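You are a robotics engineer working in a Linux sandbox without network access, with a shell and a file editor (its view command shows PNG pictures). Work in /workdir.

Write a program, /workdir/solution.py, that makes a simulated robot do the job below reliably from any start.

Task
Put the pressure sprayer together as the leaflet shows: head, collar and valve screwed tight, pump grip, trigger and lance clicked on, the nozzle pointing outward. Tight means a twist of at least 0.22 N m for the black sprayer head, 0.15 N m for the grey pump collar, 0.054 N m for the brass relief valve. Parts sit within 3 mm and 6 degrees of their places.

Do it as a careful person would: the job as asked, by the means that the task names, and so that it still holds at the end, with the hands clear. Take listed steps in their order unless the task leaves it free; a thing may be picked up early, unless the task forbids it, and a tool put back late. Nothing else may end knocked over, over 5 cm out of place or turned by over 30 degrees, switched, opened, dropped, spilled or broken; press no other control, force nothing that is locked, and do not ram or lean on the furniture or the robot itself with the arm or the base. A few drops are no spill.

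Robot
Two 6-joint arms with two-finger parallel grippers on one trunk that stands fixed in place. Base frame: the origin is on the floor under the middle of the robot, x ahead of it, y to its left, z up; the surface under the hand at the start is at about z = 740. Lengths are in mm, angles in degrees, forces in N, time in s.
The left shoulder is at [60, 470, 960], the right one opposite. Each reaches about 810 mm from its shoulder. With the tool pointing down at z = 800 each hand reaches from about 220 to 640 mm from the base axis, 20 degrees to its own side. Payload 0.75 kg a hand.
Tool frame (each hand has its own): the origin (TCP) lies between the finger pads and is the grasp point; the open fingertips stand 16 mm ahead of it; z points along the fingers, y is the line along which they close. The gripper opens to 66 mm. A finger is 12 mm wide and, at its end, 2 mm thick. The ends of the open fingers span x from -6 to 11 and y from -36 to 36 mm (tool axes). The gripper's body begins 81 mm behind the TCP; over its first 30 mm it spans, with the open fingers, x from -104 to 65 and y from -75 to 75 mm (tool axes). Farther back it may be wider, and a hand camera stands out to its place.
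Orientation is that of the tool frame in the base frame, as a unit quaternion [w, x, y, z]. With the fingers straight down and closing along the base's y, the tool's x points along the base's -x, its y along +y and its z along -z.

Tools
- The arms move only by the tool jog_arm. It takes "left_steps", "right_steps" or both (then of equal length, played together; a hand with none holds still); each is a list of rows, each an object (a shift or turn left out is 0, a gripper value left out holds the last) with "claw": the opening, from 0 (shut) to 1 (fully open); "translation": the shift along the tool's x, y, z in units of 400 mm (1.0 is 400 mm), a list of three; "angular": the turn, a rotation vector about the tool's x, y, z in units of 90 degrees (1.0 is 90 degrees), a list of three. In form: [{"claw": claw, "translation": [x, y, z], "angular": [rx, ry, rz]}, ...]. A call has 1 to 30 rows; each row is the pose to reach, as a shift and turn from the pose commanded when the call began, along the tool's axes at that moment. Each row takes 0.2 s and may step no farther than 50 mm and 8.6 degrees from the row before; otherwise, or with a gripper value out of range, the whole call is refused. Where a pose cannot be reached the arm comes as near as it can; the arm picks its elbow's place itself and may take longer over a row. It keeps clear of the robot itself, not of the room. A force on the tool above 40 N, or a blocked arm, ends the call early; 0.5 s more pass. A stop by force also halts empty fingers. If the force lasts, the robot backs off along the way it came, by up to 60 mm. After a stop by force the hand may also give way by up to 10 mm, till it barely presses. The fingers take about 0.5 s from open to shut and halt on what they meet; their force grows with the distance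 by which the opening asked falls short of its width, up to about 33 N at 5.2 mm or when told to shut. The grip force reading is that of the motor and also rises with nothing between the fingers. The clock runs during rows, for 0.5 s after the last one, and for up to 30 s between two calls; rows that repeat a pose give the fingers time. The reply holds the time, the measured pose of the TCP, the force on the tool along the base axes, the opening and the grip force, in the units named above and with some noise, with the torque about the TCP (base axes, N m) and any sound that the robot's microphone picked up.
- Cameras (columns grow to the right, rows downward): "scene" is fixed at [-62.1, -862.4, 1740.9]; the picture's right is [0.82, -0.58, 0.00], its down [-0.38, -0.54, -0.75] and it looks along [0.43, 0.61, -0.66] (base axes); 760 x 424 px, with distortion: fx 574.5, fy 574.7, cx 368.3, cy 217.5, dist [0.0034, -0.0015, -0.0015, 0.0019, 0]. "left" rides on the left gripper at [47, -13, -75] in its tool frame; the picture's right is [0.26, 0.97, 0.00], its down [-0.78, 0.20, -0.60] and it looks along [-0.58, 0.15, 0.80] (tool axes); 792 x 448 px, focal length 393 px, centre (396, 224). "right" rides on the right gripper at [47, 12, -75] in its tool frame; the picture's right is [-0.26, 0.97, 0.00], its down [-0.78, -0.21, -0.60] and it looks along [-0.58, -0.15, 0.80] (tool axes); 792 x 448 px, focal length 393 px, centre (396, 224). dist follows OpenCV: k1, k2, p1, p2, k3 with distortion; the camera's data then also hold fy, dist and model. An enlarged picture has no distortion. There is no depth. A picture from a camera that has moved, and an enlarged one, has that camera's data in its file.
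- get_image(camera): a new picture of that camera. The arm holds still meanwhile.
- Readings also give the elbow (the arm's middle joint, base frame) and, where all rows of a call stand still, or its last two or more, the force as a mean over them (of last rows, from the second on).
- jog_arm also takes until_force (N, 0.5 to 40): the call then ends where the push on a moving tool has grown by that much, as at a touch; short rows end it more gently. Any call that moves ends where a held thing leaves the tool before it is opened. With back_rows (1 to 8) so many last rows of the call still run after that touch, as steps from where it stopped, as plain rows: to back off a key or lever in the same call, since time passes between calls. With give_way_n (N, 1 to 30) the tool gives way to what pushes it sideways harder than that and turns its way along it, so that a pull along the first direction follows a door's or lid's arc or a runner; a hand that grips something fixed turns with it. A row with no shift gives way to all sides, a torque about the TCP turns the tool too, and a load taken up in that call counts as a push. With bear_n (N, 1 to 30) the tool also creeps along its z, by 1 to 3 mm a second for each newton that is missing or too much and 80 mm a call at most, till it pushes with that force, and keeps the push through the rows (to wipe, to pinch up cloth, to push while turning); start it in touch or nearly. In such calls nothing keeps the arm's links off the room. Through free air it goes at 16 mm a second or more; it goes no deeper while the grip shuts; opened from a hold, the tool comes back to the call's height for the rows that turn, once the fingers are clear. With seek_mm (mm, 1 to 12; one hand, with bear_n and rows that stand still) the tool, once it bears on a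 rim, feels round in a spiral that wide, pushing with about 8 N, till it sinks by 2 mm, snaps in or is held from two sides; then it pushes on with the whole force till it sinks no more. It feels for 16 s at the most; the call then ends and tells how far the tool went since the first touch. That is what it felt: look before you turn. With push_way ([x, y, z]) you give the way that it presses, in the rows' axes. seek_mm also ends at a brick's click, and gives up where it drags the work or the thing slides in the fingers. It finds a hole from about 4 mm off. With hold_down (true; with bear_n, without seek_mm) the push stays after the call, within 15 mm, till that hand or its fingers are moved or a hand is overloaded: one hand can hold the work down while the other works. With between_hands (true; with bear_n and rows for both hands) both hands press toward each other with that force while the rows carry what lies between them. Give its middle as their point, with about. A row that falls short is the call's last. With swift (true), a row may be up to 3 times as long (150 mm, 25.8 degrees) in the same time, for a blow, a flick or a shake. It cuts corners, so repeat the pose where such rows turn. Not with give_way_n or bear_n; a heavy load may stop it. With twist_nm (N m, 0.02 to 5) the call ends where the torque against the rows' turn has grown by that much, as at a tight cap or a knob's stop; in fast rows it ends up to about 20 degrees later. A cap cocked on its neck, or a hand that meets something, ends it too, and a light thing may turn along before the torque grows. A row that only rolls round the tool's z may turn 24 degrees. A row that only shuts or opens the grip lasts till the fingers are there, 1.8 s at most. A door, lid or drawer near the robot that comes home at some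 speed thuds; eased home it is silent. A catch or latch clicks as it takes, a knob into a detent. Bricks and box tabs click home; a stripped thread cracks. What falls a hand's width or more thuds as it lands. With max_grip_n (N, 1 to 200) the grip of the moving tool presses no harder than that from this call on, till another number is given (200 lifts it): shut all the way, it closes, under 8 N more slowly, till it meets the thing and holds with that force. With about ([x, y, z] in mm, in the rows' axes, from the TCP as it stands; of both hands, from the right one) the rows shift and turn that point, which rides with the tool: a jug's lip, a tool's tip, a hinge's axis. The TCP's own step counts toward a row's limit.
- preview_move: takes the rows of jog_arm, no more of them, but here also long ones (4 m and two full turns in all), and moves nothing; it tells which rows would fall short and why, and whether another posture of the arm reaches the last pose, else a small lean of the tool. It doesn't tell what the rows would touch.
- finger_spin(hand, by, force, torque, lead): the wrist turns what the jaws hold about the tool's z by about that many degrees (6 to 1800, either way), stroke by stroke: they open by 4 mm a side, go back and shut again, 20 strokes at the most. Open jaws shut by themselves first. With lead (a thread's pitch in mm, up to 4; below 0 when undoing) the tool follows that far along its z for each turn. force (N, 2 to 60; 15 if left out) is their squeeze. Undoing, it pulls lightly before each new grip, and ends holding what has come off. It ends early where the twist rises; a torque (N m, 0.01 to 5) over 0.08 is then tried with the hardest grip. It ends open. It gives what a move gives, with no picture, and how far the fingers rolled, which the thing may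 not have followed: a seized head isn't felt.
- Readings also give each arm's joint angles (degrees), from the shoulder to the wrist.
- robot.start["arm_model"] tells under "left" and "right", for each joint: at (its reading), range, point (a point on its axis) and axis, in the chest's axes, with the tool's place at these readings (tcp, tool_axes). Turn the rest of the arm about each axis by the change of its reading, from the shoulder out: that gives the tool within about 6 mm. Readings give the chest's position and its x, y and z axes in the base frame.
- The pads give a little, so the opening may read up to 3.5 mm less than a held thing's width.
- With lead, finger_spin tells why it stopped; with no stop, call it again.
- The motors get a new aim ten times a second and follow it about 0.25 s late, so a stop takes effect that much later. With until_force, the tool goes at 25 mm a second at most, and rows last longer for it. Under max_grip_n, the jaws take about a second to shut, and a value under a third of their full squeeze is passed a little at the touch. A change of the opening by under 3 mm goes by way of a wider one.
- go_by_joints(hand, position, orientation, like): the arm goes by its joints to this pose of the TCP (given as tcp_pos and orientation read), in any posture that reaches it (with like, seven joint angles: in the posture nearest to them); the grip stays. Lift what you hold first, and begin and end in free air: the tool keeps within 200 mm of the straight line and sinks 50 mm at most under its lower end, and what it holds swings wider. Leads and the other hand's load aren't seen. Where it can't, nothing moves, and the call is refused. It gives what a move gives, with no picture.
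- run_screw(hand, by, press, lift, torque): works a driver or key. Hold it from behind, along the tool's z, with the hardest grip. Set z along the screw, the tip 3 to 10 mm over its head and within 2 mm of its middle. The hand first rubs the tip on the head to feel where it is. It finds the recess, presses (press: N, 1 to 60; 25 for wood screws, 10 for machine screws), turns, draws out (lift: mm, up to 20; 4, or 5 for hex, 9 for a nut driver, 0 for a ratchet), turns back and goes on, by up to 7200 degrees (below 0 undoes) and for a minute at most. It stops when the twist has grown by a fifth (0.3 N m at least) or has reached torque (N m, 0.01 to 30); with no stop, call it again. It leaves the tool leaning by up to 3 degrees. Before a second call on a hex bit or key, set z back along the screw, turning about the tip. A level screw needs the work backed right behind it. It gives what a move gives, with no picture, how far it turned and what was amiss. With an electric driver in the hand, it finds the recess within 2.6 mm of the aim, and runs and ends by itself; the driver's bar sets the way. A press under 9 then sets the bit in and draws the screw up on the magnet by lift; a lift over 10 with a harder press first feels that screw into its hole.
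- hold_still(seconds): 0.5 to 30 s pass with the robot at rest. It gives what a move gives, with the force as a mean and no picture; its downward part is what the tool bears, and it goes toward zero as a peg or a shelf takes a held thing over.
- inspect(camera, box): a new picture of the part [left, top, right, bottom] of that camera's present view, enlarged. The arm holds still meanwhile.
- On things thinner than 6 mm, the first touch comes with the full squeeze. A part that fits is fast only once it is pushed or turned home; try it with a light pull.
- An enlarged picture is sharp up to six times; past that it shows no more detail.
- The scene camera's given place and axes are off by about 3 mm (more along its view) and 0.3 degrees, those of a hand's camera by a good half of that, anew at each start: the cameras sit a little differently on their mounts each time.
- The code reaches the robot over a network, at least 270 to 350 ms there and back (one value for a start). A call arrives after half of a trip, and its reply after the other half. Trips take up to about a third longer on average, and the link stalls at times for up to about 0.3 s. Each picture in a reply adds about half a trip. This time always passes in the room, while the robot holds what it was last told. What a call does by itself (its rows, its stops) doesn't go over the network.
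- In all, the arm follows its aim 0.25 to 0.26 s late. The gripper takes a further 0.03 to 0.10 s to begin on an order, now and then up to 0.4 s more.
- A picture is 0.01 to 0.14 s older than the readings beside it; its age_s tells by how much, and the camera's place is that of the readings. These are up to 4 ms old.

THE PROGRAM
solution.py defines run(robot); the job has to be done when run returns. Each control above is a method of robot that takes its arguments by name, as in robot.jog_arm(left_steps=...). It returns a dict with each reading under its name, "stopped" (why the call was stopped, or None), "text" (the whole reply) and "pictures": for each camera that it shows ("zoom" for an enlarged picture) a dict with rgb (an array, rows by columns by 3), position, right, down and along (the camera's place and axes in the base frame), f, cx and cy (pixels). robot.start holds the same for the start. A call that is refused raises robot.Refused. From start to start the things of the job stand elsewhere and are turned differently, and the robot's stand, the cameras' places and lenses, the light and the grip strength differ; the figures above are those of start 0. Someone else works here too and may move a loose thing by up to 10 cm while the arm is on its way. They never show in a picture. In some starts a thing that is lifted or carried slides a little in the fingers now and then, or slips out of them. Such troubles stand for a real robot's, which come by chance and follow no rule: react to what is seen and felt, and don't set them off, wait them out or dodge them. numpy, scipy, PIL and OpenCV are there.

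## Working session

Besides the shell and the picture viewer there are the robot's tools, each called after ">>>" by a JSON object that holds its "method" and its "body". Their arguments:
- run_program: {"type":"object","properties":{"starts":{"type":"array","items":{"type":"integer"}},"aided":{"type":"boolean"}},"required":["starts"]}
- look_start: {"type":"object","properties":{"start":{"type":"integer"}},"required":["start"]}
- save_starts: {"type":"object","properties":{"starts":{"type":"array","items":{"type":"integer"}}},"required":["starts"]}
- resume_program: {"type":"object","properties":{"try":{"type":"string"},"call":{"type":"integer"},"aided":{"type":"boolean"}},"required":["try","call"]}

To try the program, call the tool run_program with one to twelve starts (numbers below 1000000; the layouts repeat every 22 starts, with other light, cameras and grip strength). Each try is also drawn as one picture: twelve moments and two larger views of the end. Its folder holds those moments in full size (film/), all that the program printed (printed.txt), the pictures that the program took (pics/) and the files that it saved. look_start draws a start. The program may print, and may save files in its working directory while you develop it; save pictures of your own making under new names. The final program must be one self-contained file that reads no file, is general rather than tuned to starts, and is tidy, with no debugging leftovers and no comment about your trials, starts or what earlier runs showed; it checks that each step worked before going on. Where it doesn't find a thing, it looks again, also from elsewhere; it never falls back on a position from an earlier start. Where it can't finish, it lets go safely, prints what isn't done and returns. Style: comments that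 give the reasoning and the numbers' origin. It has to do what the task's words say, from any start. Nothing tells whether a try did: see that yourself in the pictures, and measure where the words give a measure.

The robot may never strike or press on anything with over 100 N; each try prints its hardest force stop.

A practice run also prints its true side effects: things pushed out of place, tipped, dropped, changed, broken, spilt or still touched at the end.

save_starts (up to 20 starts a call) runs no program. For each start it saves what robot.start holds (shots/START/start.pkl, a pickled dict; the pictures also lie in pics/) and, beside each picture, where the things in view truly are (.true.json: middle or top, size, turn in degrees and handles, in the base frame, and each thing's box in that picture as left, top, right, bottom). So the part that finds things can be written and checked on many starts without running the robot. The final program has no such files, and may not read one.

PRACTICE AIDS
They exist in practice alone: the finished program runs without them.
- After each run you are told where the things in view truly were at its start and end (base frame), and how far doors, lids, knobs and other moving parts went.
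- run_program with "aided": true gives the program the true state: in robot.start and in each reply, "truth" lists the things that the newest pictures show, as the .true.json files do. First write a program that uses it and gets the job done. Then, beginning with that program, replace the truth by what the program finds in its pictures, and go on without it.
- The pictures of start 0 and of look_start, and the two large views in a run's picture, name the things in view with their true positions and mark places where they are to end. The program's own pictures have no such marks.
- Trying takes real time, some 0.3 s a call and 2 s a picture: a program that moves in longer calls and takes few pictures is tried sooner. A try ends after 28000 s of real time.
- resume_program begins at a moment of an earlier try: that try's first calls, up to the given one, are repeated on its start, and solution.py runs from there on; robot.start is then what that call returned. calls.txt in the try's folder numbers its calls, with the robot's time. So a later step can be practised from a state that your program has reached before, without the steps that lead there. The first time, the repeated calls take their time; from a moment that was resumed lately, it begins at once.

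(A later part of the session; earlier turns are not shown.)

```bash
cd /workdir && wc -l src/*.py && grep -n "def put" -A75 src/75_hands.py
```

```text
   153 src/10_geometry.py
   200 src/20_solids.py
   116 src/25_parts.py
   290 src/30_arm.py
   240 src/40_camera.py
   146 src/50_fitting.py
   217 src/55_finding.py
   204 src/60_pilot.py
   150 src/65_grasps.py
   169 src/70_eyes.py
   164 src/75_hands.py
   189 src/80_sprayer.py
   238 src/85_screwing.py
   402 src/90_job.py
  2878 total
87:    def put(self, arm, place):
88-        """Sets the held part down in this pose."""
89-        part = arm.load
90-        self.pilot.travel(arm, shift(z=30) @ place @ inverse(part.local))
91-        with contextlib.suppress(Trouble):      # if it hangs lower than thought, the soft arm gives way
92-            self.eyes.look_in_hand(arm)
93-        for rise in (8, -1):
94-            self.pilot.glide(arm, shift(z=rise) @ place @ inverse(part.local))
95-            arm.settle(shift(z=rise) @ place @ inverse(part.local), spread(2, np.array([4, 4, 2])), tries=3)
96-        self.release(arm)
97-        part.local = place
98-
99:    def put_aside(self, arm):
100-        """Sets the held part down as this grasp allows: steadily if it can be, else on its foot, else as it hangs."""
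101-        part, grasp = arm.load, inverse(arm.load.local)
102-        widths = arm.width, arm.width + 9
103-        room, hand = self.pilot.gauge(arm, widths, [part], alone=True), carry(grasp, hand_shape(*widths)[1])
104-        turns = [spin(yaw) for yaw in range(0, 360, 15)]
105-        steady = [rest @ each for rest in part.rests(STEADY) for each in (turns if part.turned else turns[:1])]
106-        hanging = [each @ pose(part.pose[:3, :3]) @ shift(*-part.middle) for each in turns]
107-        spots = self.free_spots(part, part.centre)[:120:4]
108-        for (rests, drop), spot in itertools.product(((steady, 4), (turns, 1), (hanging, 50)), spots):
109-            ways = []
110-            for rest in rests:
111-                lowest = carry(rest, part.skin)[:, 2].min(), carry(rest, hand)[:, 2].min() - 1
112-                place = shift(*spot) @ shift(z=-min(lowest)) @ rest
113-                if lowest[0] - lowest[1] < drop:
114-                    cost = strain(arm, place @ grasp) + strain(arm, shift(z=30) @ place @ grasp) - 3 * place[2, 2]
115-                    ways.append((cost, place))
116-            for cost, place in sorted(ways, key=lambda way: way[0]):
117-                if cost < np.inf and room(arm.joints_for(place @ grasp)) > 0:
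118-                    return self.put(arm, place)
119-        raise Trouble(f"there is no place to put the {part.name} down")
120-
121-    def turn_over(self, part, goals, any_yaw):
122-        """No single grasp will do, so the part is laid down where and how the next will. False if it can't be."""
123-        now, middle, spare = part.local, carry(self.world.board.local, (-110, 0, 0)), SPARE_HOLDS.get(part.name, ())
124-        # The collar and the grip can be turned right over only by way of their narrow rims.
125-        for steadiness, wish in itertools.product((STEADY, STEADY / 3), ((part.centre + middle) / 2, middle)):
126-            spot, found = self.free_spots(part, wish)[0], []
127-            for rest in [rest for rest in part.rests(steadiness) if rest[2, 2] > -0.5]:
128-                place = shift(*spot) @ rest
129-                if round(heading(rest[:3, 0])) % 45 == 0:
130-                    stops = [shift(z=30) @ place, place]
131-                    first = search_grasps(self.pilot, part, stops, part.turned, range(80, -61, -20), 15, spare)
132-                    part.local = place
133-                    second = first and plan_grasps(self.pilot, part, goals, any_yaw)
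134-                    part.local = now
135-                    if second:
136-                        found.append((first[0].cost + second[0].cost, first, place))
137-            if found:
138-                self.move(part, *min(found, key=lambda way: way[0])[1:])
139-                return True
140-        return False
141-
142-    def make_room(self, part):
143-        """Sets the nearest loose part that crowds this one farther off. False if there is none to be taken."""
144-        def distance(other):
145-            return norm((carry(other.pose, other.skin) - part.centre)[:, :2]).min() - part.radius
146-
147-        loose = [other for other in self.world.parts.values() if other is not part and other.name != "flask"
148-                 and other.local is not None and other.centre[2] < TABLE_Z + 100 and distance(other) < HAND_ROOM]
149-        for other in sorted(loose, key=lambda other: distance(other) - other.radius + 50 * (other.name in HOLDERS)):
150-            spots, axes = self.free_spots(other, other.centre), other.pose[:3, :3] * [not other.turned, 0, 1]
151-            rest = max(other.rests(STEADY / 3), key=lambda rest: (rest[:3, :3] * axes).sum())       # as it lies now
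152-            for spot in spots[norm(spots - part.centre) > part.radius + other.radius + HAND_ROOM][:12:4]:
153-                place = shift(*spot) @ rest
154-                if plans := plan_grasps(self.pilot, other, [shift(z=30) @ place, place], other.turned):
155-                    self.move(other, plans, place)
156-                    return True
157-        return False
158-
159-    def move(self, part, plans, place):
160-        if plan := self.grasp(part, plans):
161-            self.lift(plan.arm)
162-            self.put(plan.arm, place @ spin(plan.yaw))
163-
164-
```

```bash
cd /workdir && cat src/30_arm.py && sed -n 1,90p src/75_hands.py
```

```text
# --------------------------------------------------------------------------------------
# The arms
# --------------------------------------------------------------------------------------

# Link lengths as robot.start["arm_model"] gives them; the upper arm is 300 long with a 60 crank.
UPPER_ARM, CRANK, FOREARM, HAND = np.hypot(300, 60), np.arctan2(60, 300), 300.0, 200.0
FULL_OPENING = 66.0
ROW_MM, ROW_DEGREES, ROWS_PER_CALL = 45.0, 8.0, 30      # a little inside jog_arm's limits
STICTION = np.radians([0.3, 0.6, 0.5, 0.1, 0.1, 0.15])  # how far a joint's aim must lead before it moves
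SAG = np.radians([0, 1.0, 0.5, 0, 0, 0])                # how far the joints hang below their aim
STIFFNESS = np.degrees([750, 4600, 4000, 1300, 650, 500])       # N mm a radian, from torque against lead
PADS = (0.0, 0.0, 10.0)                                 # where the fingers hold, in the tool frame

# The hand in the tool frame, measured in pictures taken by the other hand. A finger's y counts
# from its tip's inner face.
FINGER = [[(16, 0, 10.5, 0, 2), (0, -7, 13, 1, 9), (-33, -21, 19, 3.4, 22), (-50, -29, 20, 4.6, 28),
           (-73, -21, 21, 6, 28)],
          [(-36, 0, 21, 3.6, 23), (-44, 0, 27, 4.2, 26), (-54, 0, 28, 5, 28), (-66, 0, 21, 6, 28)]]
PALM = Union(block((-40, 30), (-77, 77), (-100, -73)), block((-40, 30), (-40, 40), (-230, -100)),
             block((-115, -40), (-30, 30), (-138, -90)), block((30, 65), (-28, 28), (-100, -68)))
LIMB = block((-30, 30), (-35, 35), (-20, 320))
ANY_OPENING = (0.0, FULL_OPENING)


@functools.cache
def swept_fingers(narrow, wide):
    """Both fingers with all that they sweep between two openings, and points on the whole hand."""
    fingers = Union(*[loft(*[(z, x0, x1, side * (y0 + narrow / 2), side * (y1 + wide / 2))
                             for z, x0, x1, y0, y1 in piece])
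                      for piece in FINGER for side in (1, -1)])
    return fingers, np.vstack([PALM.surface(40), fingers.surface(20)])


def hand_shape(*widths):
    return swept_fingers(round(min(widths)), round(max(widths)))


class Link:
    """Passes calls to the robot, keeps the newest readings and listens for the catches."""

    def __init__(self, robot):
        self.robot = robot
        self.readings = robot.start
        self.latched = False        # a catch snaps as it takes, and pops as it lets go
        self.pops = 0

    def call(self, name, **arguments):
        try:
            reply = getattr(self.robot, name)(**arguments)
        except self.robot.Refused as refusal:
            raise NoWay(f"{name} was refused: {refusal}") from refusal
        if "left_tcp_pos" in reply:
            self.readings = reply
        for sound in re.findall(r"\b(snap|click|pop)", reply["text"].partition("heard:")[2].partition("\n")[0]):
            self.latched = sound != "pop"
            self.pops += sound == "pop"
        return reply


class Arm:
    """One arm. `joints` are always the motors' angles; poses are true ones unless named read.

    What is read differs from the truth by `errors`: an offset in each joint, a twist of the
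    camera on its mount and a twist of the arm's foot. They are measured at every start.
    """

    def __init__(self, link, side):
        self.link, self.side = link, side
        start = link.readings
        model = start["arm_model"][side]
        self.shoulder = np.add(model["point"][1], start["chest position"])
        self.limits = np.radians(np.delete(model["range"], 2, axis=0))
        self.errors = np.zeros(18)
        self.opening = FULL_OPENING
        self.slack = np.zeros(6)                # where each joint's aim lies in its friction band
        self.load = None                        # the part held
        axes = Rotation.from_matrix(np.transpose(model["tool_axes"])).as_matrix()
        self.aim = pose(axes, start[side + "_tcp_pos"])     # rows count from this commanded pose
        # The camera's mount as the task gives it; the two hands mirror each other.
        mirror = 1 if side == "left" else -1
        right, along = unit(np.array([[0.255 * mirror, 0.967, 0], [-0.576, 0.152 * mirror, 0.803]]))
        axes = Rotation.from_matrix(np.c_[right, np.cross(along, right), along]).as_matrix()
        self.mount = pose(axes, [47.07, -12.42 * mirror, -75.44])
        # A picture's camera data differ from the tool's reading by a steady bias.
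        given, read = camera_frame(start["pictures"][side]), self.aim @ self.mount
        self.picture_bias = (read[:3, :3] @ given[:3, :3].T, read[:3, 3] - given[:3, 3])

    def chain(self, joints):
        """Elbow, wrist and tool pose of the ideal arm."""
        waist = turn_z(joints[0])
        elbow = self.shoulder + waist @ turn_y(joints[1] + CRANK)[:, 2] * UPPER_ARM
        forearm = waist @ turn_y(joints[1] + joints[2] - np.pi / 2)
        wrist = elbow + forearm[:, 0] * FOREARM
        axes = forearm @ turn_x(joints[3]) @ turn_y(joints[4] + np.pi / 2) @ turn_z(joints[5])
        return elbow, wrist, pose(axes, wrist + axes[:, 2] * HAND)

    def solve(self, tool):
        """The ideal arm's joints for a tool pose (elbow up), or None beyond its reach."""
        wrist = tool[:3, 3] - tool[:3, 2] * HAND - self.shoulder
        span = norm(wrist)
        if not 100 < span < UPPER_ARM + FOREARM:
            return None
        rise = np.arcsin(wrist[2] / span)
        upper = np.arccos((UPPER_ARM ** 2 + span ** 2 - FOREARM ** 2) / (2 * UPPER_ARM * span))
        lower = np.arccos((FOREARM ** 2 + span ** 2 - UPPER_ARM ** 2) / (2 * FOREARM * span))
        waist, shoulder = np.arctan2(wrist[1], wrist[0]), np.pi / 2 - rise - upper - CRANK
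        m = (turn_z(waist) @ turn_y(lower - rise)).T @ tool[:3, :3]
        return np.array([waist, shoulder, upper + lower + CRANK, np.arctan2(m[1, 2], -m[2, 2]),
                         np.arccos(np.clip(m[0, 2], -1, 1)), np.arctan2(m[0, 1], -m[0, 0])])

    def foot(self, errors):
        return shift(*self.shoulder) @ twist_pose(errors[12:]) @ shift(*-self.shoulder)

    def tool_at(self, joints, errors=None):
        errors = self.errors if errors is None else errors
        return self.foot(errors) @ self.chain(joints + errors[:6])[2]

    def camera_at(self, joints, errors=None):
        errors = self.errors if errors is None else errors
        return self.tool_at(joints, errors) @ self.mount @ twist_pose(errors[6:12])

    def fingers(self, joints, *widths):
        """The fingers as a solid in the base frame."""
        return Placed(hand_shape(*widths)[0], self.tool_at(joints))

    def bulk(self, joints):
        """The rest of the arm."""
        elbow, wrist, _ = self.chain(joints + self.errors[:6])
        return Union(Placed(PALM, self.tool_at(joints)), *[Placed(LIMB, pose(swing(UP, unit(end - start)), start))
                                                           for start, end in ((self.shoulder, elbow), (elbow, wrist))])

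    def body(self, joints, width):
        return Union(self.fingers(joints, width), self.bulk(joints))

    def joints_for(self, tool, spare=0.0):
        """Joints for a true tool pose, or None if it is out of reach.

        `spare` (degrees) is kept from the limits, the stretched elbow and the straight wrist.
        """
        joints = self.solve(inverse(self.foot(self.errors)) @ tool)
        if joints is None:
            return None
        joints = joints - self.errors[:6]
        low, high = self.limits.T + np.radians(2 + spare) * np.array([[1], [-1]])
        low[2], low[4] = CRANK + np.radians(8 + 2.5 * spare), np.radians(9 + 2 * spare)
        high[1] = self.limits[1, 1] - np.radians(0.7 + 0.3 * spare)      # the farthest parts need all of the shoulder
        return joints if np.all((low < joints) & (joints < high)) else None

    def reading(self, name):
        return self.link.readings[f"{self.side}_{name}"]

    def read_pose(self):
        """The quaternion is rounded to a tenth of a degree, so the joint angles refine it."""
        signs = [-1, 1, 1, -1, 1, -1] if self.side == "left" else 1
        by_joints = self.chain(np.radians(np.delete(self.reading("joint angles"), 2)) * signs)[2]
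        by_quaternion = pose(Rotation.from_quat(np.roll(self.reading("orientation"), -1)).as_matrix())
        return pose(blend(by_joints, by_quaternion, 0.5)[:3, :3], self.reading("tcp_pos"))

    @property
    def joints(self):
        return self.solve(self.read_pose())

    @property
    def tool(self):
        return self.tool_at(self.joints)

    @property
    def width(self):
        return self.reading("grip_width")

    @property
    def touching(self):
        """In free air the joints' friction reads as up to 5 N upwards, and as up to 19 N in all."""
        return self.reading("force")[2] > 7.5 or norm(self.reading("force")) > 23

    def picture_joints(self, picture):
        given = camera_frame(picture)
        read = pose(self.picture_bias[0] @ given[:3, :3], given[:3, 3] + self.picture_bias[1])
        return self.solve(read @ inverse(self.mount))

    def go(self, joints):
        """One move by the robot's own planner. It leaves the commanded pose exactly known."""
        aim = self.chain(joints)[2]
        self.link.call("go_by_joints", hand=self.side, position=aim[:3, 3].tolist(), like=self.reading("joint angles"),
                       orientation=np.roll(Rotation.from_matrix(aim[:3, :3]).as_quat(), 1).tolist())
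        self.aim, self.slack = aim, np.zeros(6)

    def send(self, aims, openings=None, **options):
        """Commands these read poses, one row each."""
        rows = list(zip(aims, openings or itertools.repeat(self.opening)))
        for first in range(0, len(rows), ROWS_PER_CALL):
            batch, steps = rows[first:first + ROWS_PER_CALL], []
            for aim, opening in batch:
                twist = pose_twist(inverse(self.aim) @ aim)
                steps.append({"angular": (twist[:3] / (np.pi / 2)).tolist(), "translation": (twist[3:] / 400).tolist(),
                              "claw": float(opening / FULL_OPENING)})
            reply = self.link.call("jog_arm", **{self.side + "_steps": steps}, **options)
            self.aim, self.opening = batch[-1]
            if reply["stopped"]:
                self.aim, self.slack = self.read_pose(), np.zeros(6)
                raise Trouble(f"the {self.side} arm was {reply['stopped']}")
            if "out of reach" in reply["text"]:     # the call ended at some row, so the aim is unknown
                self.aim = self.read_pose()
                self.go(self.joints - SAG)
                raise Trouble(f"the {self.side} arm fell short of a pose")

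    def follow(self, waypoints, pace=1.0, rest=0):
        """Leads the aim through joint waypoints at `pace` times the top speed, then rests some rows."""
        aims, previous = [self.aim], self.solve(self.aim)
        for joints in waypoints:
            count = 1
            while True:
                steps = [aims[-1]] + [self.chain(previous + (joints - previous) * (i + 1) / count)[2]
                                      for i in range(count)]
                twists = np.array([pose_twist(inverse(a) @ b) for a, b in zip(steps, steps[1:])])
                excess = max(norm(twists[:, 3:]).max() / ROW_MM,
                             np.degrees(norm(twists[:, :3]).max()) / ROW_DEGREES) / pace
                if excess <= 1:
                    break
                count = int(np.ceil(count * excess))
            aims += steps[1:]
            self.slack, previous = np.clip(self.slack + joints - previous, -STICTION, STICTION), joints
        self.send(aims[1:] + aims[-1:] * rest)

    def nudge(self, change):
        """Turns the joints by `change`; the aim of one that reverses first crosses its friction band."""
        take_up = np.where(change == 0, 0, np.sign(change) * STICTION - self.slack)
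        begun = self.solve(self.aim) + take_up
        small = abs(change).max() < np.radians(1)
        self.follow([begun + change] if small else [begun, begun + change], 0.3, rest=1)

    def miss(self, target, point, joints):
        """The twist (base axes) that would bring this point of the tool to where `target` has it."""
        tool = self.tool_at(joints)
        return np.r_[turn_vector(target[:3, :3] @ tool[:3, :3].T), carry(target, point) - carry(tool, point)]

    def step_towards(self, target, point, tolerance):
        """Each joint that moves adds scatter, so this takes as few as will do, the wrist's first."""
        joints = self.joints
        miss = self.miss(target, point, joints) / tolerance
        slopes = np.transpose([miss - self.miss(target, point, joints + step) / tolerance
                               for step in 1e-4 * np.eye(6)]) / 1e-4
        for used in ([3], [4], [1], [3, 4], [1, 4], [3, 4, 5], [1, 3, 4, 5],
                     [0, 1, 3, 4, 5], [1, 2, 3, 4, 5], [0, 1, 2, 3, 4, 5]):
            change = np.zeros(6)
            change[used] = np.linalg.lstsq(slopes[:, used], miss, rcond=None)[0]
            if norm(miss - slopes @ change) < 0.6:
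                break
        return change

    def settle(self, target, tolerance, point=PADS, tries=8):
        """Tries to bring a point of the tool within `tolerance` (a spread) of the target.

        The joints stick and slip, so each try lands some 0.9 mm off at random. It doesn't
        push on against what it touches. Returns how many mm are left.
        """
        touches = 0
        for tried in itertools.count():
            if self.touching:
                touches += 1
                self.relax()
            miss = self.miss(target, point, self.joints)
            left = norm(miss / tolerance)
            if left < 1 or tried == tries or touches * norm(miss[3:]) > 4:
                return norm(miss[3:])
            self.nudge(self.step_towards(target, point, tolerance) * (1.0 if left > 8 else 0.7))

    def sink(self, depth):
        """Lowers the tool by the shoulder alone, which shakes the other joints least."""
        self.nudge(np.eye(6)[1] * depth / norm((self.tool[:3, 3] - self.shoulder)[:2]))

    def set_fingers(self, opening, rows=2, **options):
        self.opening = float(np.clip(opening, 0, FULL_OPENING))
        self.send([self.aim] * rows, **options)

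    def pressing(self, joints, force):
        """The aim at which the arm, held up at these joints, pushes with this force at its pads.

        The force readings are lost in the joints' friction, but the joints are good springs.
        """
        pads = np.array([carry(self.tool_at(joints + step), PADS) for step in 1e-4 * np.eye(7, 6)])
        lead = (pads[:6] - pads[6]) / 1e-4 @ force / STIFFNESS
        return joints - SAG + lead + np.clip(lead, -STICTION, STICTION)

    def relax(self):
        """Takes the aim to where the arm stands, so that it pushes on nothing."""
        self.follow([self.joints - SAG], 0.3)
        self.slack = np.zeros(6)


# --------------------------------------------------------------------------------------
# Taking parts and putting them down
# --------------------------------------------------------------------------------------

HAND_ROOM = 90.0    # the gripper's body reaches 77 mm to each side
STEADY = 24.0       # degrees: a part is put down only in a way that it doesn't easily fall from


class Hands:
    """Takes loose parts, however they lie, and lets go of them again."""

    def __init__(self, rig, world, pilot, eyes):
        self.rig, self.world, self.pilot, self.eyes = rig, world, pilot, eyes

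    def take(self, part, goals, any_yaw=True):
        """Grasps the part so that it can be brought to the goals, and returns the plan."""
        for _ in range(5):
            plans = plan_grasps(self.pilot, part, goals, any_yaw)
            if plans and (plan := self.grasp(part, plans)):
                return plan
            if not (plans or self.turn_over(part, goals, any_yaw) or self.make_room(part)):
                raise Trouble(f"no grasp reaches the {part.name} where it lies")
        raise Trouble(f"the {part.name} could not be taken")

    def grasp(self, part, plans):
        """Follows the first plan that has a free way. If the part has moved, finds it and returns None."""
        for plan in plans:
            with contextlib.suppress(NoWay):
                plan.arm.opening = plan.hold.opening
                self.pilot.approach(plan.arm, part.pose @ plan.grasp, 45)
                break
        else:
            raise Trouble(f"there is no free way to the {part.name}")
        arm, hold, expected = plan.arm, plan.hold, part.centre
        # Someone may move the part while the hand is on its way, so it is looked at twice more.
        for back, tolerance in ((20, spread(2, 2.5)), (0, spread(1.5, 1.3))):
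            views = self.eyes.views([arm], carry(part.pose, part.skin))
            if not self.eyes.fit(views, {part: doubt(part, 1, 1.6, 2)}) or norm(part.centre - expected) > 8:
                self.pilot.back_off(arm)
                self.eyes.seek(part, expected)
                return None
            target = part.pose @ plan.grasp @ shift(z=-back)
            self.pilot.glide(arm, target)
            if arm.settle(target, tolerance) > 5:
                raise Trouble(f"the fingers are held up on their way to the {part.name}")
        arm.set_fingers(hold.opening)       # a joint may still slip by 2 mm in the next second
        arm.settle(target, 1.2 * tolerance)
        arm.set_fingers(hold.width + 5)
        arm.set_fingers(0, rows=3, max_grip_n=hold.squeeze)
        # The pads give, so the opening reads up to 3.5 mm less than the width.
        if not max(1.0, hold.width - 4.5) < arm.width < hold.width + 2.5:
            raise Trouble(f"the fingers shut to {arm.width:.0f} mm on the {part.name}, not to {hold.width:.0f}")
        part.local, part.arm, arm.load = inverse(arm.tool) @ part.pose, arm, part
        return plan

    def lift(self, arm):
        """High enough to clear the board's cups."""
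        rises = [rise for rise in (45, 35, 25) if arm.joints_for(shift(z=rise) @ arm.tool, -1) is not None]
        before = arm.tool[2, 3]
        self.pilot.glide(arm, shift(z=rises[0]) @ arm.tool if rises else arm.tool @ shift(z=-40))
        if arm.tool[2, 3] < before + 10 and arm.reading("force")[2] < -10:
            name = arm.load.name
            self.release(arm)
            raise Trouble(f"the {name} is caught and can't be lifted")

    def release(self, arm, relax=True):
        part = arm.load
        if relax:
            arm.relax()
        part.local, part.arm, arm.load = part.pose, None, None
        self.open(arm, arm.width + 9)
        self.pilot.back_off(arm)

    @staticmethod
    def open(arm, opening):
        arm.set_fingers(opening, rows=3, max_grip_n=200)

    def free_spots(self, part, wish):
        """Level places with room for the part and a hand, the nearest to `wish` first."""
        spots = carry(self.world.board.local, list(itertools.product(range(-250, 61, 30), range(-360, 361, 30), [0])))
        spots[:, 2] = self.world.ground(spots)
        clear = self.world.clearance(spots, [part]) - part.radius
        usable = (abs(self.world.off_board(spots)) > 0.7 * part.radius + 10) & (clear > 10)
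        cost = norm(spots - wish) + 8 * np.maximum(0, 60 - clear)
        return spots[usable][np.argsort(cost[usable])]

    def put(self, arm, place):
        """Sets the held part down in this pose."""
        part = arm.load
        self.pilot.travel(arm, shift(z=30) @ place @ inverse(part.local))
```

```bash
cd /workdir && cat src/60_pilot.py && cat src/80_sprayer.py
```

```text
# --------------------------------------------------------------------------------------
# Moving among the things
# --------------------------------------------------------------------------------------

ROOM = 20.0         # kept clear in long moves: the soft arm strays by up to 11 mm
TRUNK = Union(block((-500, 170), (-650, 650), (0, 832)),        # the plate that carries both arms
              block((-500, -200), (-650, 650), (0, 2000)))      # the post behind them
PLANTS_X = 230.0    # pot plants stand farther than this beyond the board's middle
LEVERS = np.array([600, 500, 400, 200, 200, 100])       # mm that the hand moves for a radian of each joint


class Pilot:
    """Plans and makes the arms' moves so that nothing is touched."""

    def __init__(self, rig, world):
        self.rig, self.world = rig, world
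        self.random = np.random.default_rng(0)

    def gauge(self, arm, widths=None, ignore=(), alone=False, each=False):
        """A function that tells for given joints how far the arm and its load are from everything.

        The fingers count at all openings between the `widths`; by default at those of the next
        move. `alone` leaves the other arm out. With `each` it tells all the gaps, not only the least.
        """
        widths = widths or (arm.width, arm.width if arm.load else arm.opening)
        load = None if arm.load in ignore else arm.load
        other = self.rig.other(arm)
        other_body, other_hand = other.body(other.joints, other.width), carry(other.tool, hand_shape(other.width)[1])
        things = self.world.small_things([*ignore, load])
        skins = [carry(thing.pose, thing.skin) for thing in things]
        centres, radii = np.array([thing.centre for thing in things]), np.array([thing.radius for thing in things])
        leaflet = Placed(self.world.fixtures["leaflet"].shape, self.world.board.local)
        own = np.vstack([hand_shape(*widths)[1]] + ([carry(load.local, load.skin[::3])] if load else []))

        def room(joints):
            tool, fingers, bulk = arm.tool_at(joints), arm.fingers(joints, *widths), arm.bulk(joints)
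            if load:
                fingers = Union(fingers, Placed(load.shape, tool @ load.local))
            points, body = carry(tool, own), Union(fingers, bulk)
            # The fingertips may just brush the table, or they could not take a lying rod.
            gaps = [(points[:, 2] - self.world.ground(points, 3.0)).min() + 1.5, leaflet.distance(points).min(),
                    TRUNK.distance(points).min() - 12, self.world.board.local[0, 3] + PLANTS_X - points[:, 0].max()]
            if not alone:
                gaps.append(min(other_body.distance(points).min(), body.distance(other_hand).min()) - 5)
            gaps = np.r_[np.full(len(things), 50.0), gaps]
            near = np.flatnonzero(body.distance(centres) - radii < (ROOM if each else gaps.min()) + 10)
            if len(near):
                skin = np.vstack([skins[i] for i in near])
                wide = bulk.distance(skin)
                least = np.minimum(fingers.distance(skin), wide - np.clip(0.6 * wide, 2, 10))   # only fingers go close
                gaps[near] = np.minimum.reduceat(least, np.cumsum([0] + [len(skins[i]) for i in near[:-1]]))
            return gaps if each else gaps.min()

        return room

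    def route(self, arm, goal):
        """Waypoints to these joints: straight, else over the things, else by a random tree from each end."""
        room, start = self.gauge(arm, each=True), arm.joints
        tools = arm.tool_at(start), arm.tool_at(goal)
        gaps = np.minimum([room(start), room(goal)], 14)

        def is_free(*waypoints):
            """Close to an end the path may come as near to a thing as that end does, but to no other."""
            for a, b in zip(waypoints, waypoints[1:]):
                for joints in a + spaced(abs(b - a) @ LEVERS, 25) * (b - a):
                    tool = arm.tool_at(joints)
                    allowed = [gap - 2 + 0.15 * norm((tool - end)[:3, 3]) for end, gap in zip(tools, gaps)]
                    if np.any(room(joints) < np.minimum(*allowed).clip(max=ROOM)):
                        return False
            return True

        def detours():
            yield []
            for rise, back in itertools.product((30, 70, 120, 180, 250), (0, 50)):
                top = min(tool[2, 3] for tool in tools) + rise
                backed = [tool @ shift(z=-back) for tool in tools]
                high = [shift(z=max(0, top - tool[2, 3])) @ tool for tool in backed]
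                yield [arm.joints_for(tool) for tool in (backed[0], *high, backed[1])]
                yield [joints - [0, max(0, top - tool[2, 3]) / LEVERS[1], 0, 0, 0, 0]
                       for joints, tool in zip((start, goal), tools)]

        for between in detours():
            if all(joints is not None for joints in between) and is_free(start, *between, goal):
                return [*between, goal]
        trees = [[start]], [[goal]]         # each branch is listed as its whole path from the root
        for _ in range(400):
            between = start + self.random.uniform() * (goal - start)
            tool = arm.tool_at(between + self.random.normal([0, -0.2, 0, 0, 0, 0], 0.35))
            if arm.load:        # it is tilted no more than on the straight way
                tool[:3, :3] = arm.tool_at(between)[:3, :3]
            wish = arm.joints_for(tool)
            if wish is not None and tool[2, 3] < TABLE_Z + 450 and room(wish).min() > ROOM:
                branches = [min(tree, key=lambda path: abs(path[-1] - wish) @ LEVERS) for tree in trees]
                joined = [is_free(branch[-1], wish) for branch in branches]
                if all(joined):
                    return [*branches[0][1:], wish, *branches[1][::-1]]
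                for tree, branch in itertools.compress(zip(trees, branches), joined):
                    tree.append([*branch, wish])
        return None

    def travel(self, arm, tool, ask=True):
        """A long move. The other arm goes out of the way if it has to."""
        goal, other = arm.joints_for(tool), self.rig.other(arm)
        if goal is None:
            raise NoWay(f"a pose is out of the {arm.side} arm's reach")
        crowded = (self.gauge(arm)(goal) < min(self.gauge(arm, alone=True)(goal), ROOM)
                   or self.apart(arm, goal) < 2 * ROOM)
        waypoints = None if crowded and ask else self.route(arm, goal)
        if waypoints is None and ask:
            if not other.load:
                self.park(other)
            waypoints = self.route(arm, goal)
        if waypoints is None:
            raise NoWay(f"there is no free way for the {arm.side} arm")
        self.fly(arm, waypoints)

    @staticmethod
    def fly(arm, waypoints):
        arm.follow([joints - SAG for joints in waypoints], 0.6 if arm.load else 1.0, rest=1)

    def approach(self, arm, tool, back):
        """Comes to `back` mm short of this pose; where it is tight there, the last stretch is slow and straight."""
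        room, far = self.gauge(arm, alone=True), back
        while (arm.joints_for(tool @ shift(z=-far - 10)) is not None and far < back + 50
               and room(arm.joints_for(tool @ shift(z=-far), -2)) < 12):
            far += 10
        self.travel(arm, tool @ shift(z=-far))
        if far > back:
            arm.settle(tool @ shift(z=-far), spread(2, np.array([2, 2, 4])))
            self.glide(arm, tool @ shift(z=-back))

    def apart(self, arm, joints):
        """How far the hand would be from the other arm."""
        other, hand = self.rig.other(arm), carry(arm.tool_at(joints), hand_shape(FULL_OPENING)[1])
        return other.body(other.joints, other.width).distance(hand).min()

    @staticmethod
    def glide(arm, tool, pace=0.3):
        """A short straight move; the aim keeps its present lead over the joints."""
        start, joints = arm.tool, arm.joints
        count = int(norm(tool[:3, 3] - start[:3, 3]) / 12) + 1
        line = [arm.joints_for(blend(start, tool, (i + 1) / count), -1.5) for i in range(count)]
        if any(step is None for step in line):
            raise NoWay(f"a straight move leads out of the {arm.side} arm's reach")
        middle, waypoints = arm.solve(arm.aim) - arm.slack - joints, []
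        for before, step in zip([joints] + line, line):
            waypoints.append(step + middle + STICTION * np.clip((step - before) / np.radians(0.2), -1, 1))
        arm.follow([waypoints[0] - line[0] + joints] + waypoints, pace, rest=1)

    def park(self, arm):
        if norm((arm.tool - mirrored(arm, *PARKED))[:3, 3]) > 30:
            self.travel(arm, mirrored(arm, *PARKED), ask=False)

    def is_clear(self, arm):
        """Whether the hand could open and shut freely."""
        return self.gauge(arm, ANY_OPENING, alone=True)(arm.joints) > 6

    def back_off(self, arm):
        """Draws the empty hand straight back until it is clear; where the reach ends, the shoulder lifts it."""
        room, target = self.gauge(arm, ANY_OPENING, alone=True), arm.tool
        for back in range(10, 121, 10):
            joints = arm.joints_for(arm.tool @ shift(z=-back), -1)
            if joints is None:
                break
            target = arm.tool_at(joints)
            if back >= 35 and room(joints) > 12:
                break
        self.glide(arm, target)
        for _ in range(5):
            if not self.is_clear(arm):
                arm.sink(-15)

    def watch(self, arm, points, distance=220.0, elevation=25.0, unlike=(), ignore=()):
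        """Takes the free hand to where its camera sees these points well, and not along `unlike`."""
        arm.opening = FULL_OPENING
        middle, room, found = points.mean(0), self.gauge(arm), []
        other = self.rig.other(arm)
        blockers = Union(other.body(other.joints, other.width),
                         *[Placed(thing.shape, thing.pose) for thing in self.world.things
                           if thing not in ignore and norm(thing.centre - middle) < thing.radius + distance])
        sight = unit(np.array([0, 0, 20]) - arm.mount[:3, 3])       # the gap between the open fingertips
        for azimuth, pitch, roll in itertools.product(range(-180, 180, 15), range(25, 125, 12), (0, 180)):
            axes = tool_axes(azimuth, pitch, roll)
            way = axes @ sight
            for far in (distance, 1.4 * distance):
                eye = middle - far * way
                joints = arm.joints_for(pose(axes, eye - axes @ arm.mount[:3, 3]), 3) if way[2] < 0 else None
                if joints is not None:
                    cost = (abs(np.degrees(np.arcsin(-way[2])) - elevation) / 25 + far / distance
                            + norm(joints - arm.joints) / 3
                            + sum(3 * (unit(way[:2]) @ seen[:2] / max(norm(seen[:2]), 0.4)) ** 4 for seen in unlike))
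                    found.append((cost, len(found), joints, eye))
        best = []
        for cost, index, joints, eye in sorted(found):
            if len(best) > 4 and cost > sorted(best)[4][0]:
                break
            if room(joints) > ROOM + 10:
                best.append((cost + 6 * blockers.hides(points, eye).mean(), index, joints))
        for _, _, joints in sorted(best)[:5]:
            if waypoints := self.route(arm, joints):
                return self.fly(arm, waypoints)
        raise NoWay(f"the {arm.side} hand finds no place to look from")


# --------------------------------------------------------------------------------------
# The sprayer as it grows
# --------------------------------------------------------------------------------------

class Step:
    """How a part goes on. Heights are those of the part's foot above the flask's, read from pictures.

    seat: its height when home; `aside` of the flask's axis, along the head's x.
    mouths: the heights at which it has to find its way into or over another part, and that part.
    rest: how far above its seat it is let go. There a screw rests on its thread, and a tube slides home.
    play: how closely it is centred over a mouth.
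    depth: how far it has to sink there before it can't be sitting on a chamfer.
    """

    def __init__(self, seat, mouths, rest=0.0, aside=0.0, play=0.6, depth=3.0, clicks=False):
        self.seat, self.mouths, self.rest, self.aside = seat, mouths, rest, aside
        self.play, self.depth, self.clicks = play, depth, clicks


STEPS = {
    "strainer": Step(65, [(150, "flask")], rest=13, play=0.9, depth=8),
    "seal": Step(153, [(161, "strainer")], rest=7, depth=0),
    "head": Step(136, [(157.2, "seal"), (150, "flask")], rest=10, play=0.7),
    "barrel": Step(83, [(198, "head")], rest=13, play=1.0, depth=8),
    "rod": Step(87, [(201, "barrel")], rest=4, play=0.7, depth=8),
    "collar": Step(188.9, [(215, "rod"), (201, "barrel")], rest=7.7, play=0.7),
    "grip": Step(214.3, [(229, "rod")], clicks=True),
    "valve": Step(173.15, [(182, "head")], rest=4, aside=VALVE_HOLE),
    "trigger": Step(173, [(182, "head")], aside=TRIGGER_HOLE, clicks=True),
    "lance": Step(167.8, [(182, "head")], aside=LANCE_HOLE, clicks=True),
}


class Sprayer:
    """The flask and the parts that are home on it. It stands free, so it is measured again and again."""

    def __init__(self, world, eyes):
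        self.eyes, self.parts = eyes, world.parts
        self.flask, self.head = world.parts["flask"], world.parts["head"]
        self.fitted = []

    @property
    def anchor(self):
        """The part by which the whole is located."""
        return self.head if self.head in self.fitted else self.flask

    def frame(self, part=None):
        """The upright frame at the flask's foot, as this part shows it; x points to the lance."""
        part = part or self.anchor
        top = carry(part.pose, UP * part.skin[:, 2].max())
        foot = part.pose[2, 3] - (STEPS[part.name].seat if part.name in STEPS else 0)
        return shift(*top[:2], foot) @ spin(heading(self.head.pose[:3, 0]) if self.head in self.fitted else 0)

    def place(self, part, height, by=None):
        """The pose of the part at this height over its seat's axis."""
        return self.frame(by) @ shift(STEPS[part.name].aside, 0, height)

    def offset(self, part):
        """The part's pose in the frame of its seat."""
        return inverse(self.place(part, STEPS[part.name].seat)) @ part.pose

    def align(self):
        """Takes all fitted parts along to where the anchor was seen."""
        frame = self.frame()
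        self.flask.local = frame
        for part in self.fitted:
            part.local = frame @ shift(STEPS[part.name].aside, 0, STEPS[part.name].seat)

    def add(self, part):
        self.fitted.append(part)
        self.align()

    def outline(self):
        """Points round the sprayer's upper half, whichever way its handle points."""
        return ring(self.frame(), 88 if self.head.arm is None and self.holds(self.head) else 45, [90, 215])

    def holds(self, part):
        """Whether the part has found its way in. The seal may yet hang askew."""
        step, offset = STEPS[part.name], self.offset(part)
        sunk = step.mouths[-1][0] - step.seat - offset[2, 3]
        return (norm(carry(offset, UP * sunk)[:2]) < 5 and offset[2, 3] > -3 and sunk > step.depth - 1.8
                and angle_between(offset[:3, 2], UP) < (25 if part.name == "seal" else 11))

    @contextlib.contextmanager
    def as_one(self):
        """While the flask is carried, it stands for the round parts in it too."""
        flask, bare, fitted = self.flask, self.flask.shape, self.fitted
        flask.shape = Union(bare, *[Placed(part.shape, shift(z=STEPS[part.name].seat)) for part in fitted])
        self.fitted = []
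        for part in fitted:
            part.local = None
        yield
        flask.shape, self.fitted = bare, fitted
        self.align()

    def locate(self, arms):
        """Measures the sprayer from these hands. It may have been turned on the table, or moved."""
        views, flask = self.eyes.views(arms, self.outline()), self.flask
        self.stand(self.frame()[:3, 3])
        if self.anchor is flask:
            seen = any(self.eyes.fit(views, {flask: doubt(flask, 0, [mm, mm, 0.7])}) for mm in (3, 12))
        elif not (seen := self.find_head(views, 0.7)) and self.eyes.fit(views, {flask: doubt(flask, 0, [12, 12, 0.7])}):
            self.stand(flask.pose[:3, 3])
            seen = self.find_head(views, 0.7)
        if not seen:
            self.seek()
            raise Trouble("the sprayer is not where it stood")
        self.align()
        return views

    def stand(self, spot):
        """Notes that the sprayer stands on the table here. Its cone alone would let the height drift."""
        foot = shift(*spot[:2], self.eyes.world.ground(spot))
        self.anchor.local = foot @ spin(self.heading) @ shift(z=STEPS["head"].seat * (self.anchor is self.head))
        self.align()

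    def find_head(self, views, height_doubt):
        """Most of the head looks the same all round, so its handle alone has to match too."""
        head = self.head
        doubts = doubt(head, 0, [3, 3, height_doubt], 3)
        if self.eyes.fit(views, {head: doubts}):
            sightings = [Sighting(view, head, self.eyes.world.things, 1.2) for view in views]
            matches = np.concatenate([s.matches()[norm((s.points - head.pose[:3, 3])[:, :2]) > 30] for s in sightings])
            if matches.sum() / (len(matches) + 5) > SEEN:
                return True
        # A tight valve takes the sprayer round its own axis.
        turns = [spin(yaw) for yaw in range(0, 360, 6)]
        turns += [shift(VALVE_HOLE) @ spin(-yaw) @ shift(-VALVE_HOLE) for yaw in range(6, 100, 6)]
        return self.eyes.search(views, head, [head.local @ each for each in turns], doubts)

    @property
    def heading(self):
        return heading(self.frame()[:3, 0])

    def turn(self, angle):
        """Notes a turn of the whole sprayer."""
        self.head.local = self.head.local @ spin(angle)
        self.align()

    def seek(self):
        """Looks round the sprayer's last place for the flask's body; its neck may be covered."""
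        body = Thing("flask", Lathe(*FLASK_BODY, (0, 133)), self.flask.colour)
        poses = {part: part.local for part in [self.flask, *self.fitted]}
        tints = self.eyes.scan(ring(self.frame(), 100, [20, 150]), 380, 35, poses)
        for part in poses:
            part.local = None
        self.eyes.world.find(body, tints)
        for part, local in poses.items():
            part.local = local
        if body.local is not None:
            self.flask.local = body.local
            if not self.has_fallen:
                self.stand(body.local[:3, 3])
            elif self.anchor is self.head:
                raise Lost("the sprayer lies on its side")

    @property
    def has_fallen(self):
        return self.flask.pose[2, 2] < 0.95

    def look_at(self, part, arms):
        """Measures a part that was let go on the sprayer. True if it is seen to have found its way in."""
        step, yaw = STEPS[part.name], spin(heading(self.offset(part)[:3, 0]))
        low, high = (self.place(part, height) @ yaw for height in (step.seat, step.seat + step.rest))
        points = np.vstack([carry(frame, part.skin) for frame in (low, high)])
        views = self.eyes.views(arms, points[points[:, 2] > self.frame()[2, 3] + step.mouths[-1][0] - 15], 22)
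        heights = np.arange(step.seat, min(step.mouths[0][0], step.seat + 30) + 1, 1.5)
        guesses = [self.place(part, height) @ yaw for height in heights]
        if part.name == "seal":     # one side down on the flange, the other caught on the collar
            guesses += [low @ spin(side) @ shift(aside, 0, rise) @ pose(turn_y(np.radians(tilt)))
                        for side in range(0, 360, 20) for aside, rise, tilt in ((1, 4.2, 12), (3, 6, 17))]
        before = part.local
        seen = self.eyes.search(views, part, guesses + [before], doubt(part, 2, 1.5))
        # The rim below can pass for a missing part: for a tube's flange by up to 0.46, and fully for the seal.
        if (part.name in ("strainer", "barrel") and seen < 0.51
                or part.name == "seal" and not self.eyes.has_colour(views, part)):
            part.local, seen = before, 0.0
        if not part.turned and not seen:
            guesses = [blend(low, high, share) @ spin(angle)
                       for share in spaced(step.rest, 4) for angle in range(0, 360, 6)]
            seen = self.eyes.search(views, part, guesses, doubt(part, 1, 2, 3))
        if not seen or part is self.head and not self.find_head(views, 1.0):
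            return False
        anchor = self.anchor
        self.eyes.fit(views, {part: doubt(part, 1, 0.7), anchor: doubt(anchor, 0, [1.5, 1.5, 1], 1.5)})
        self.align()
        return self.holds(part)
```

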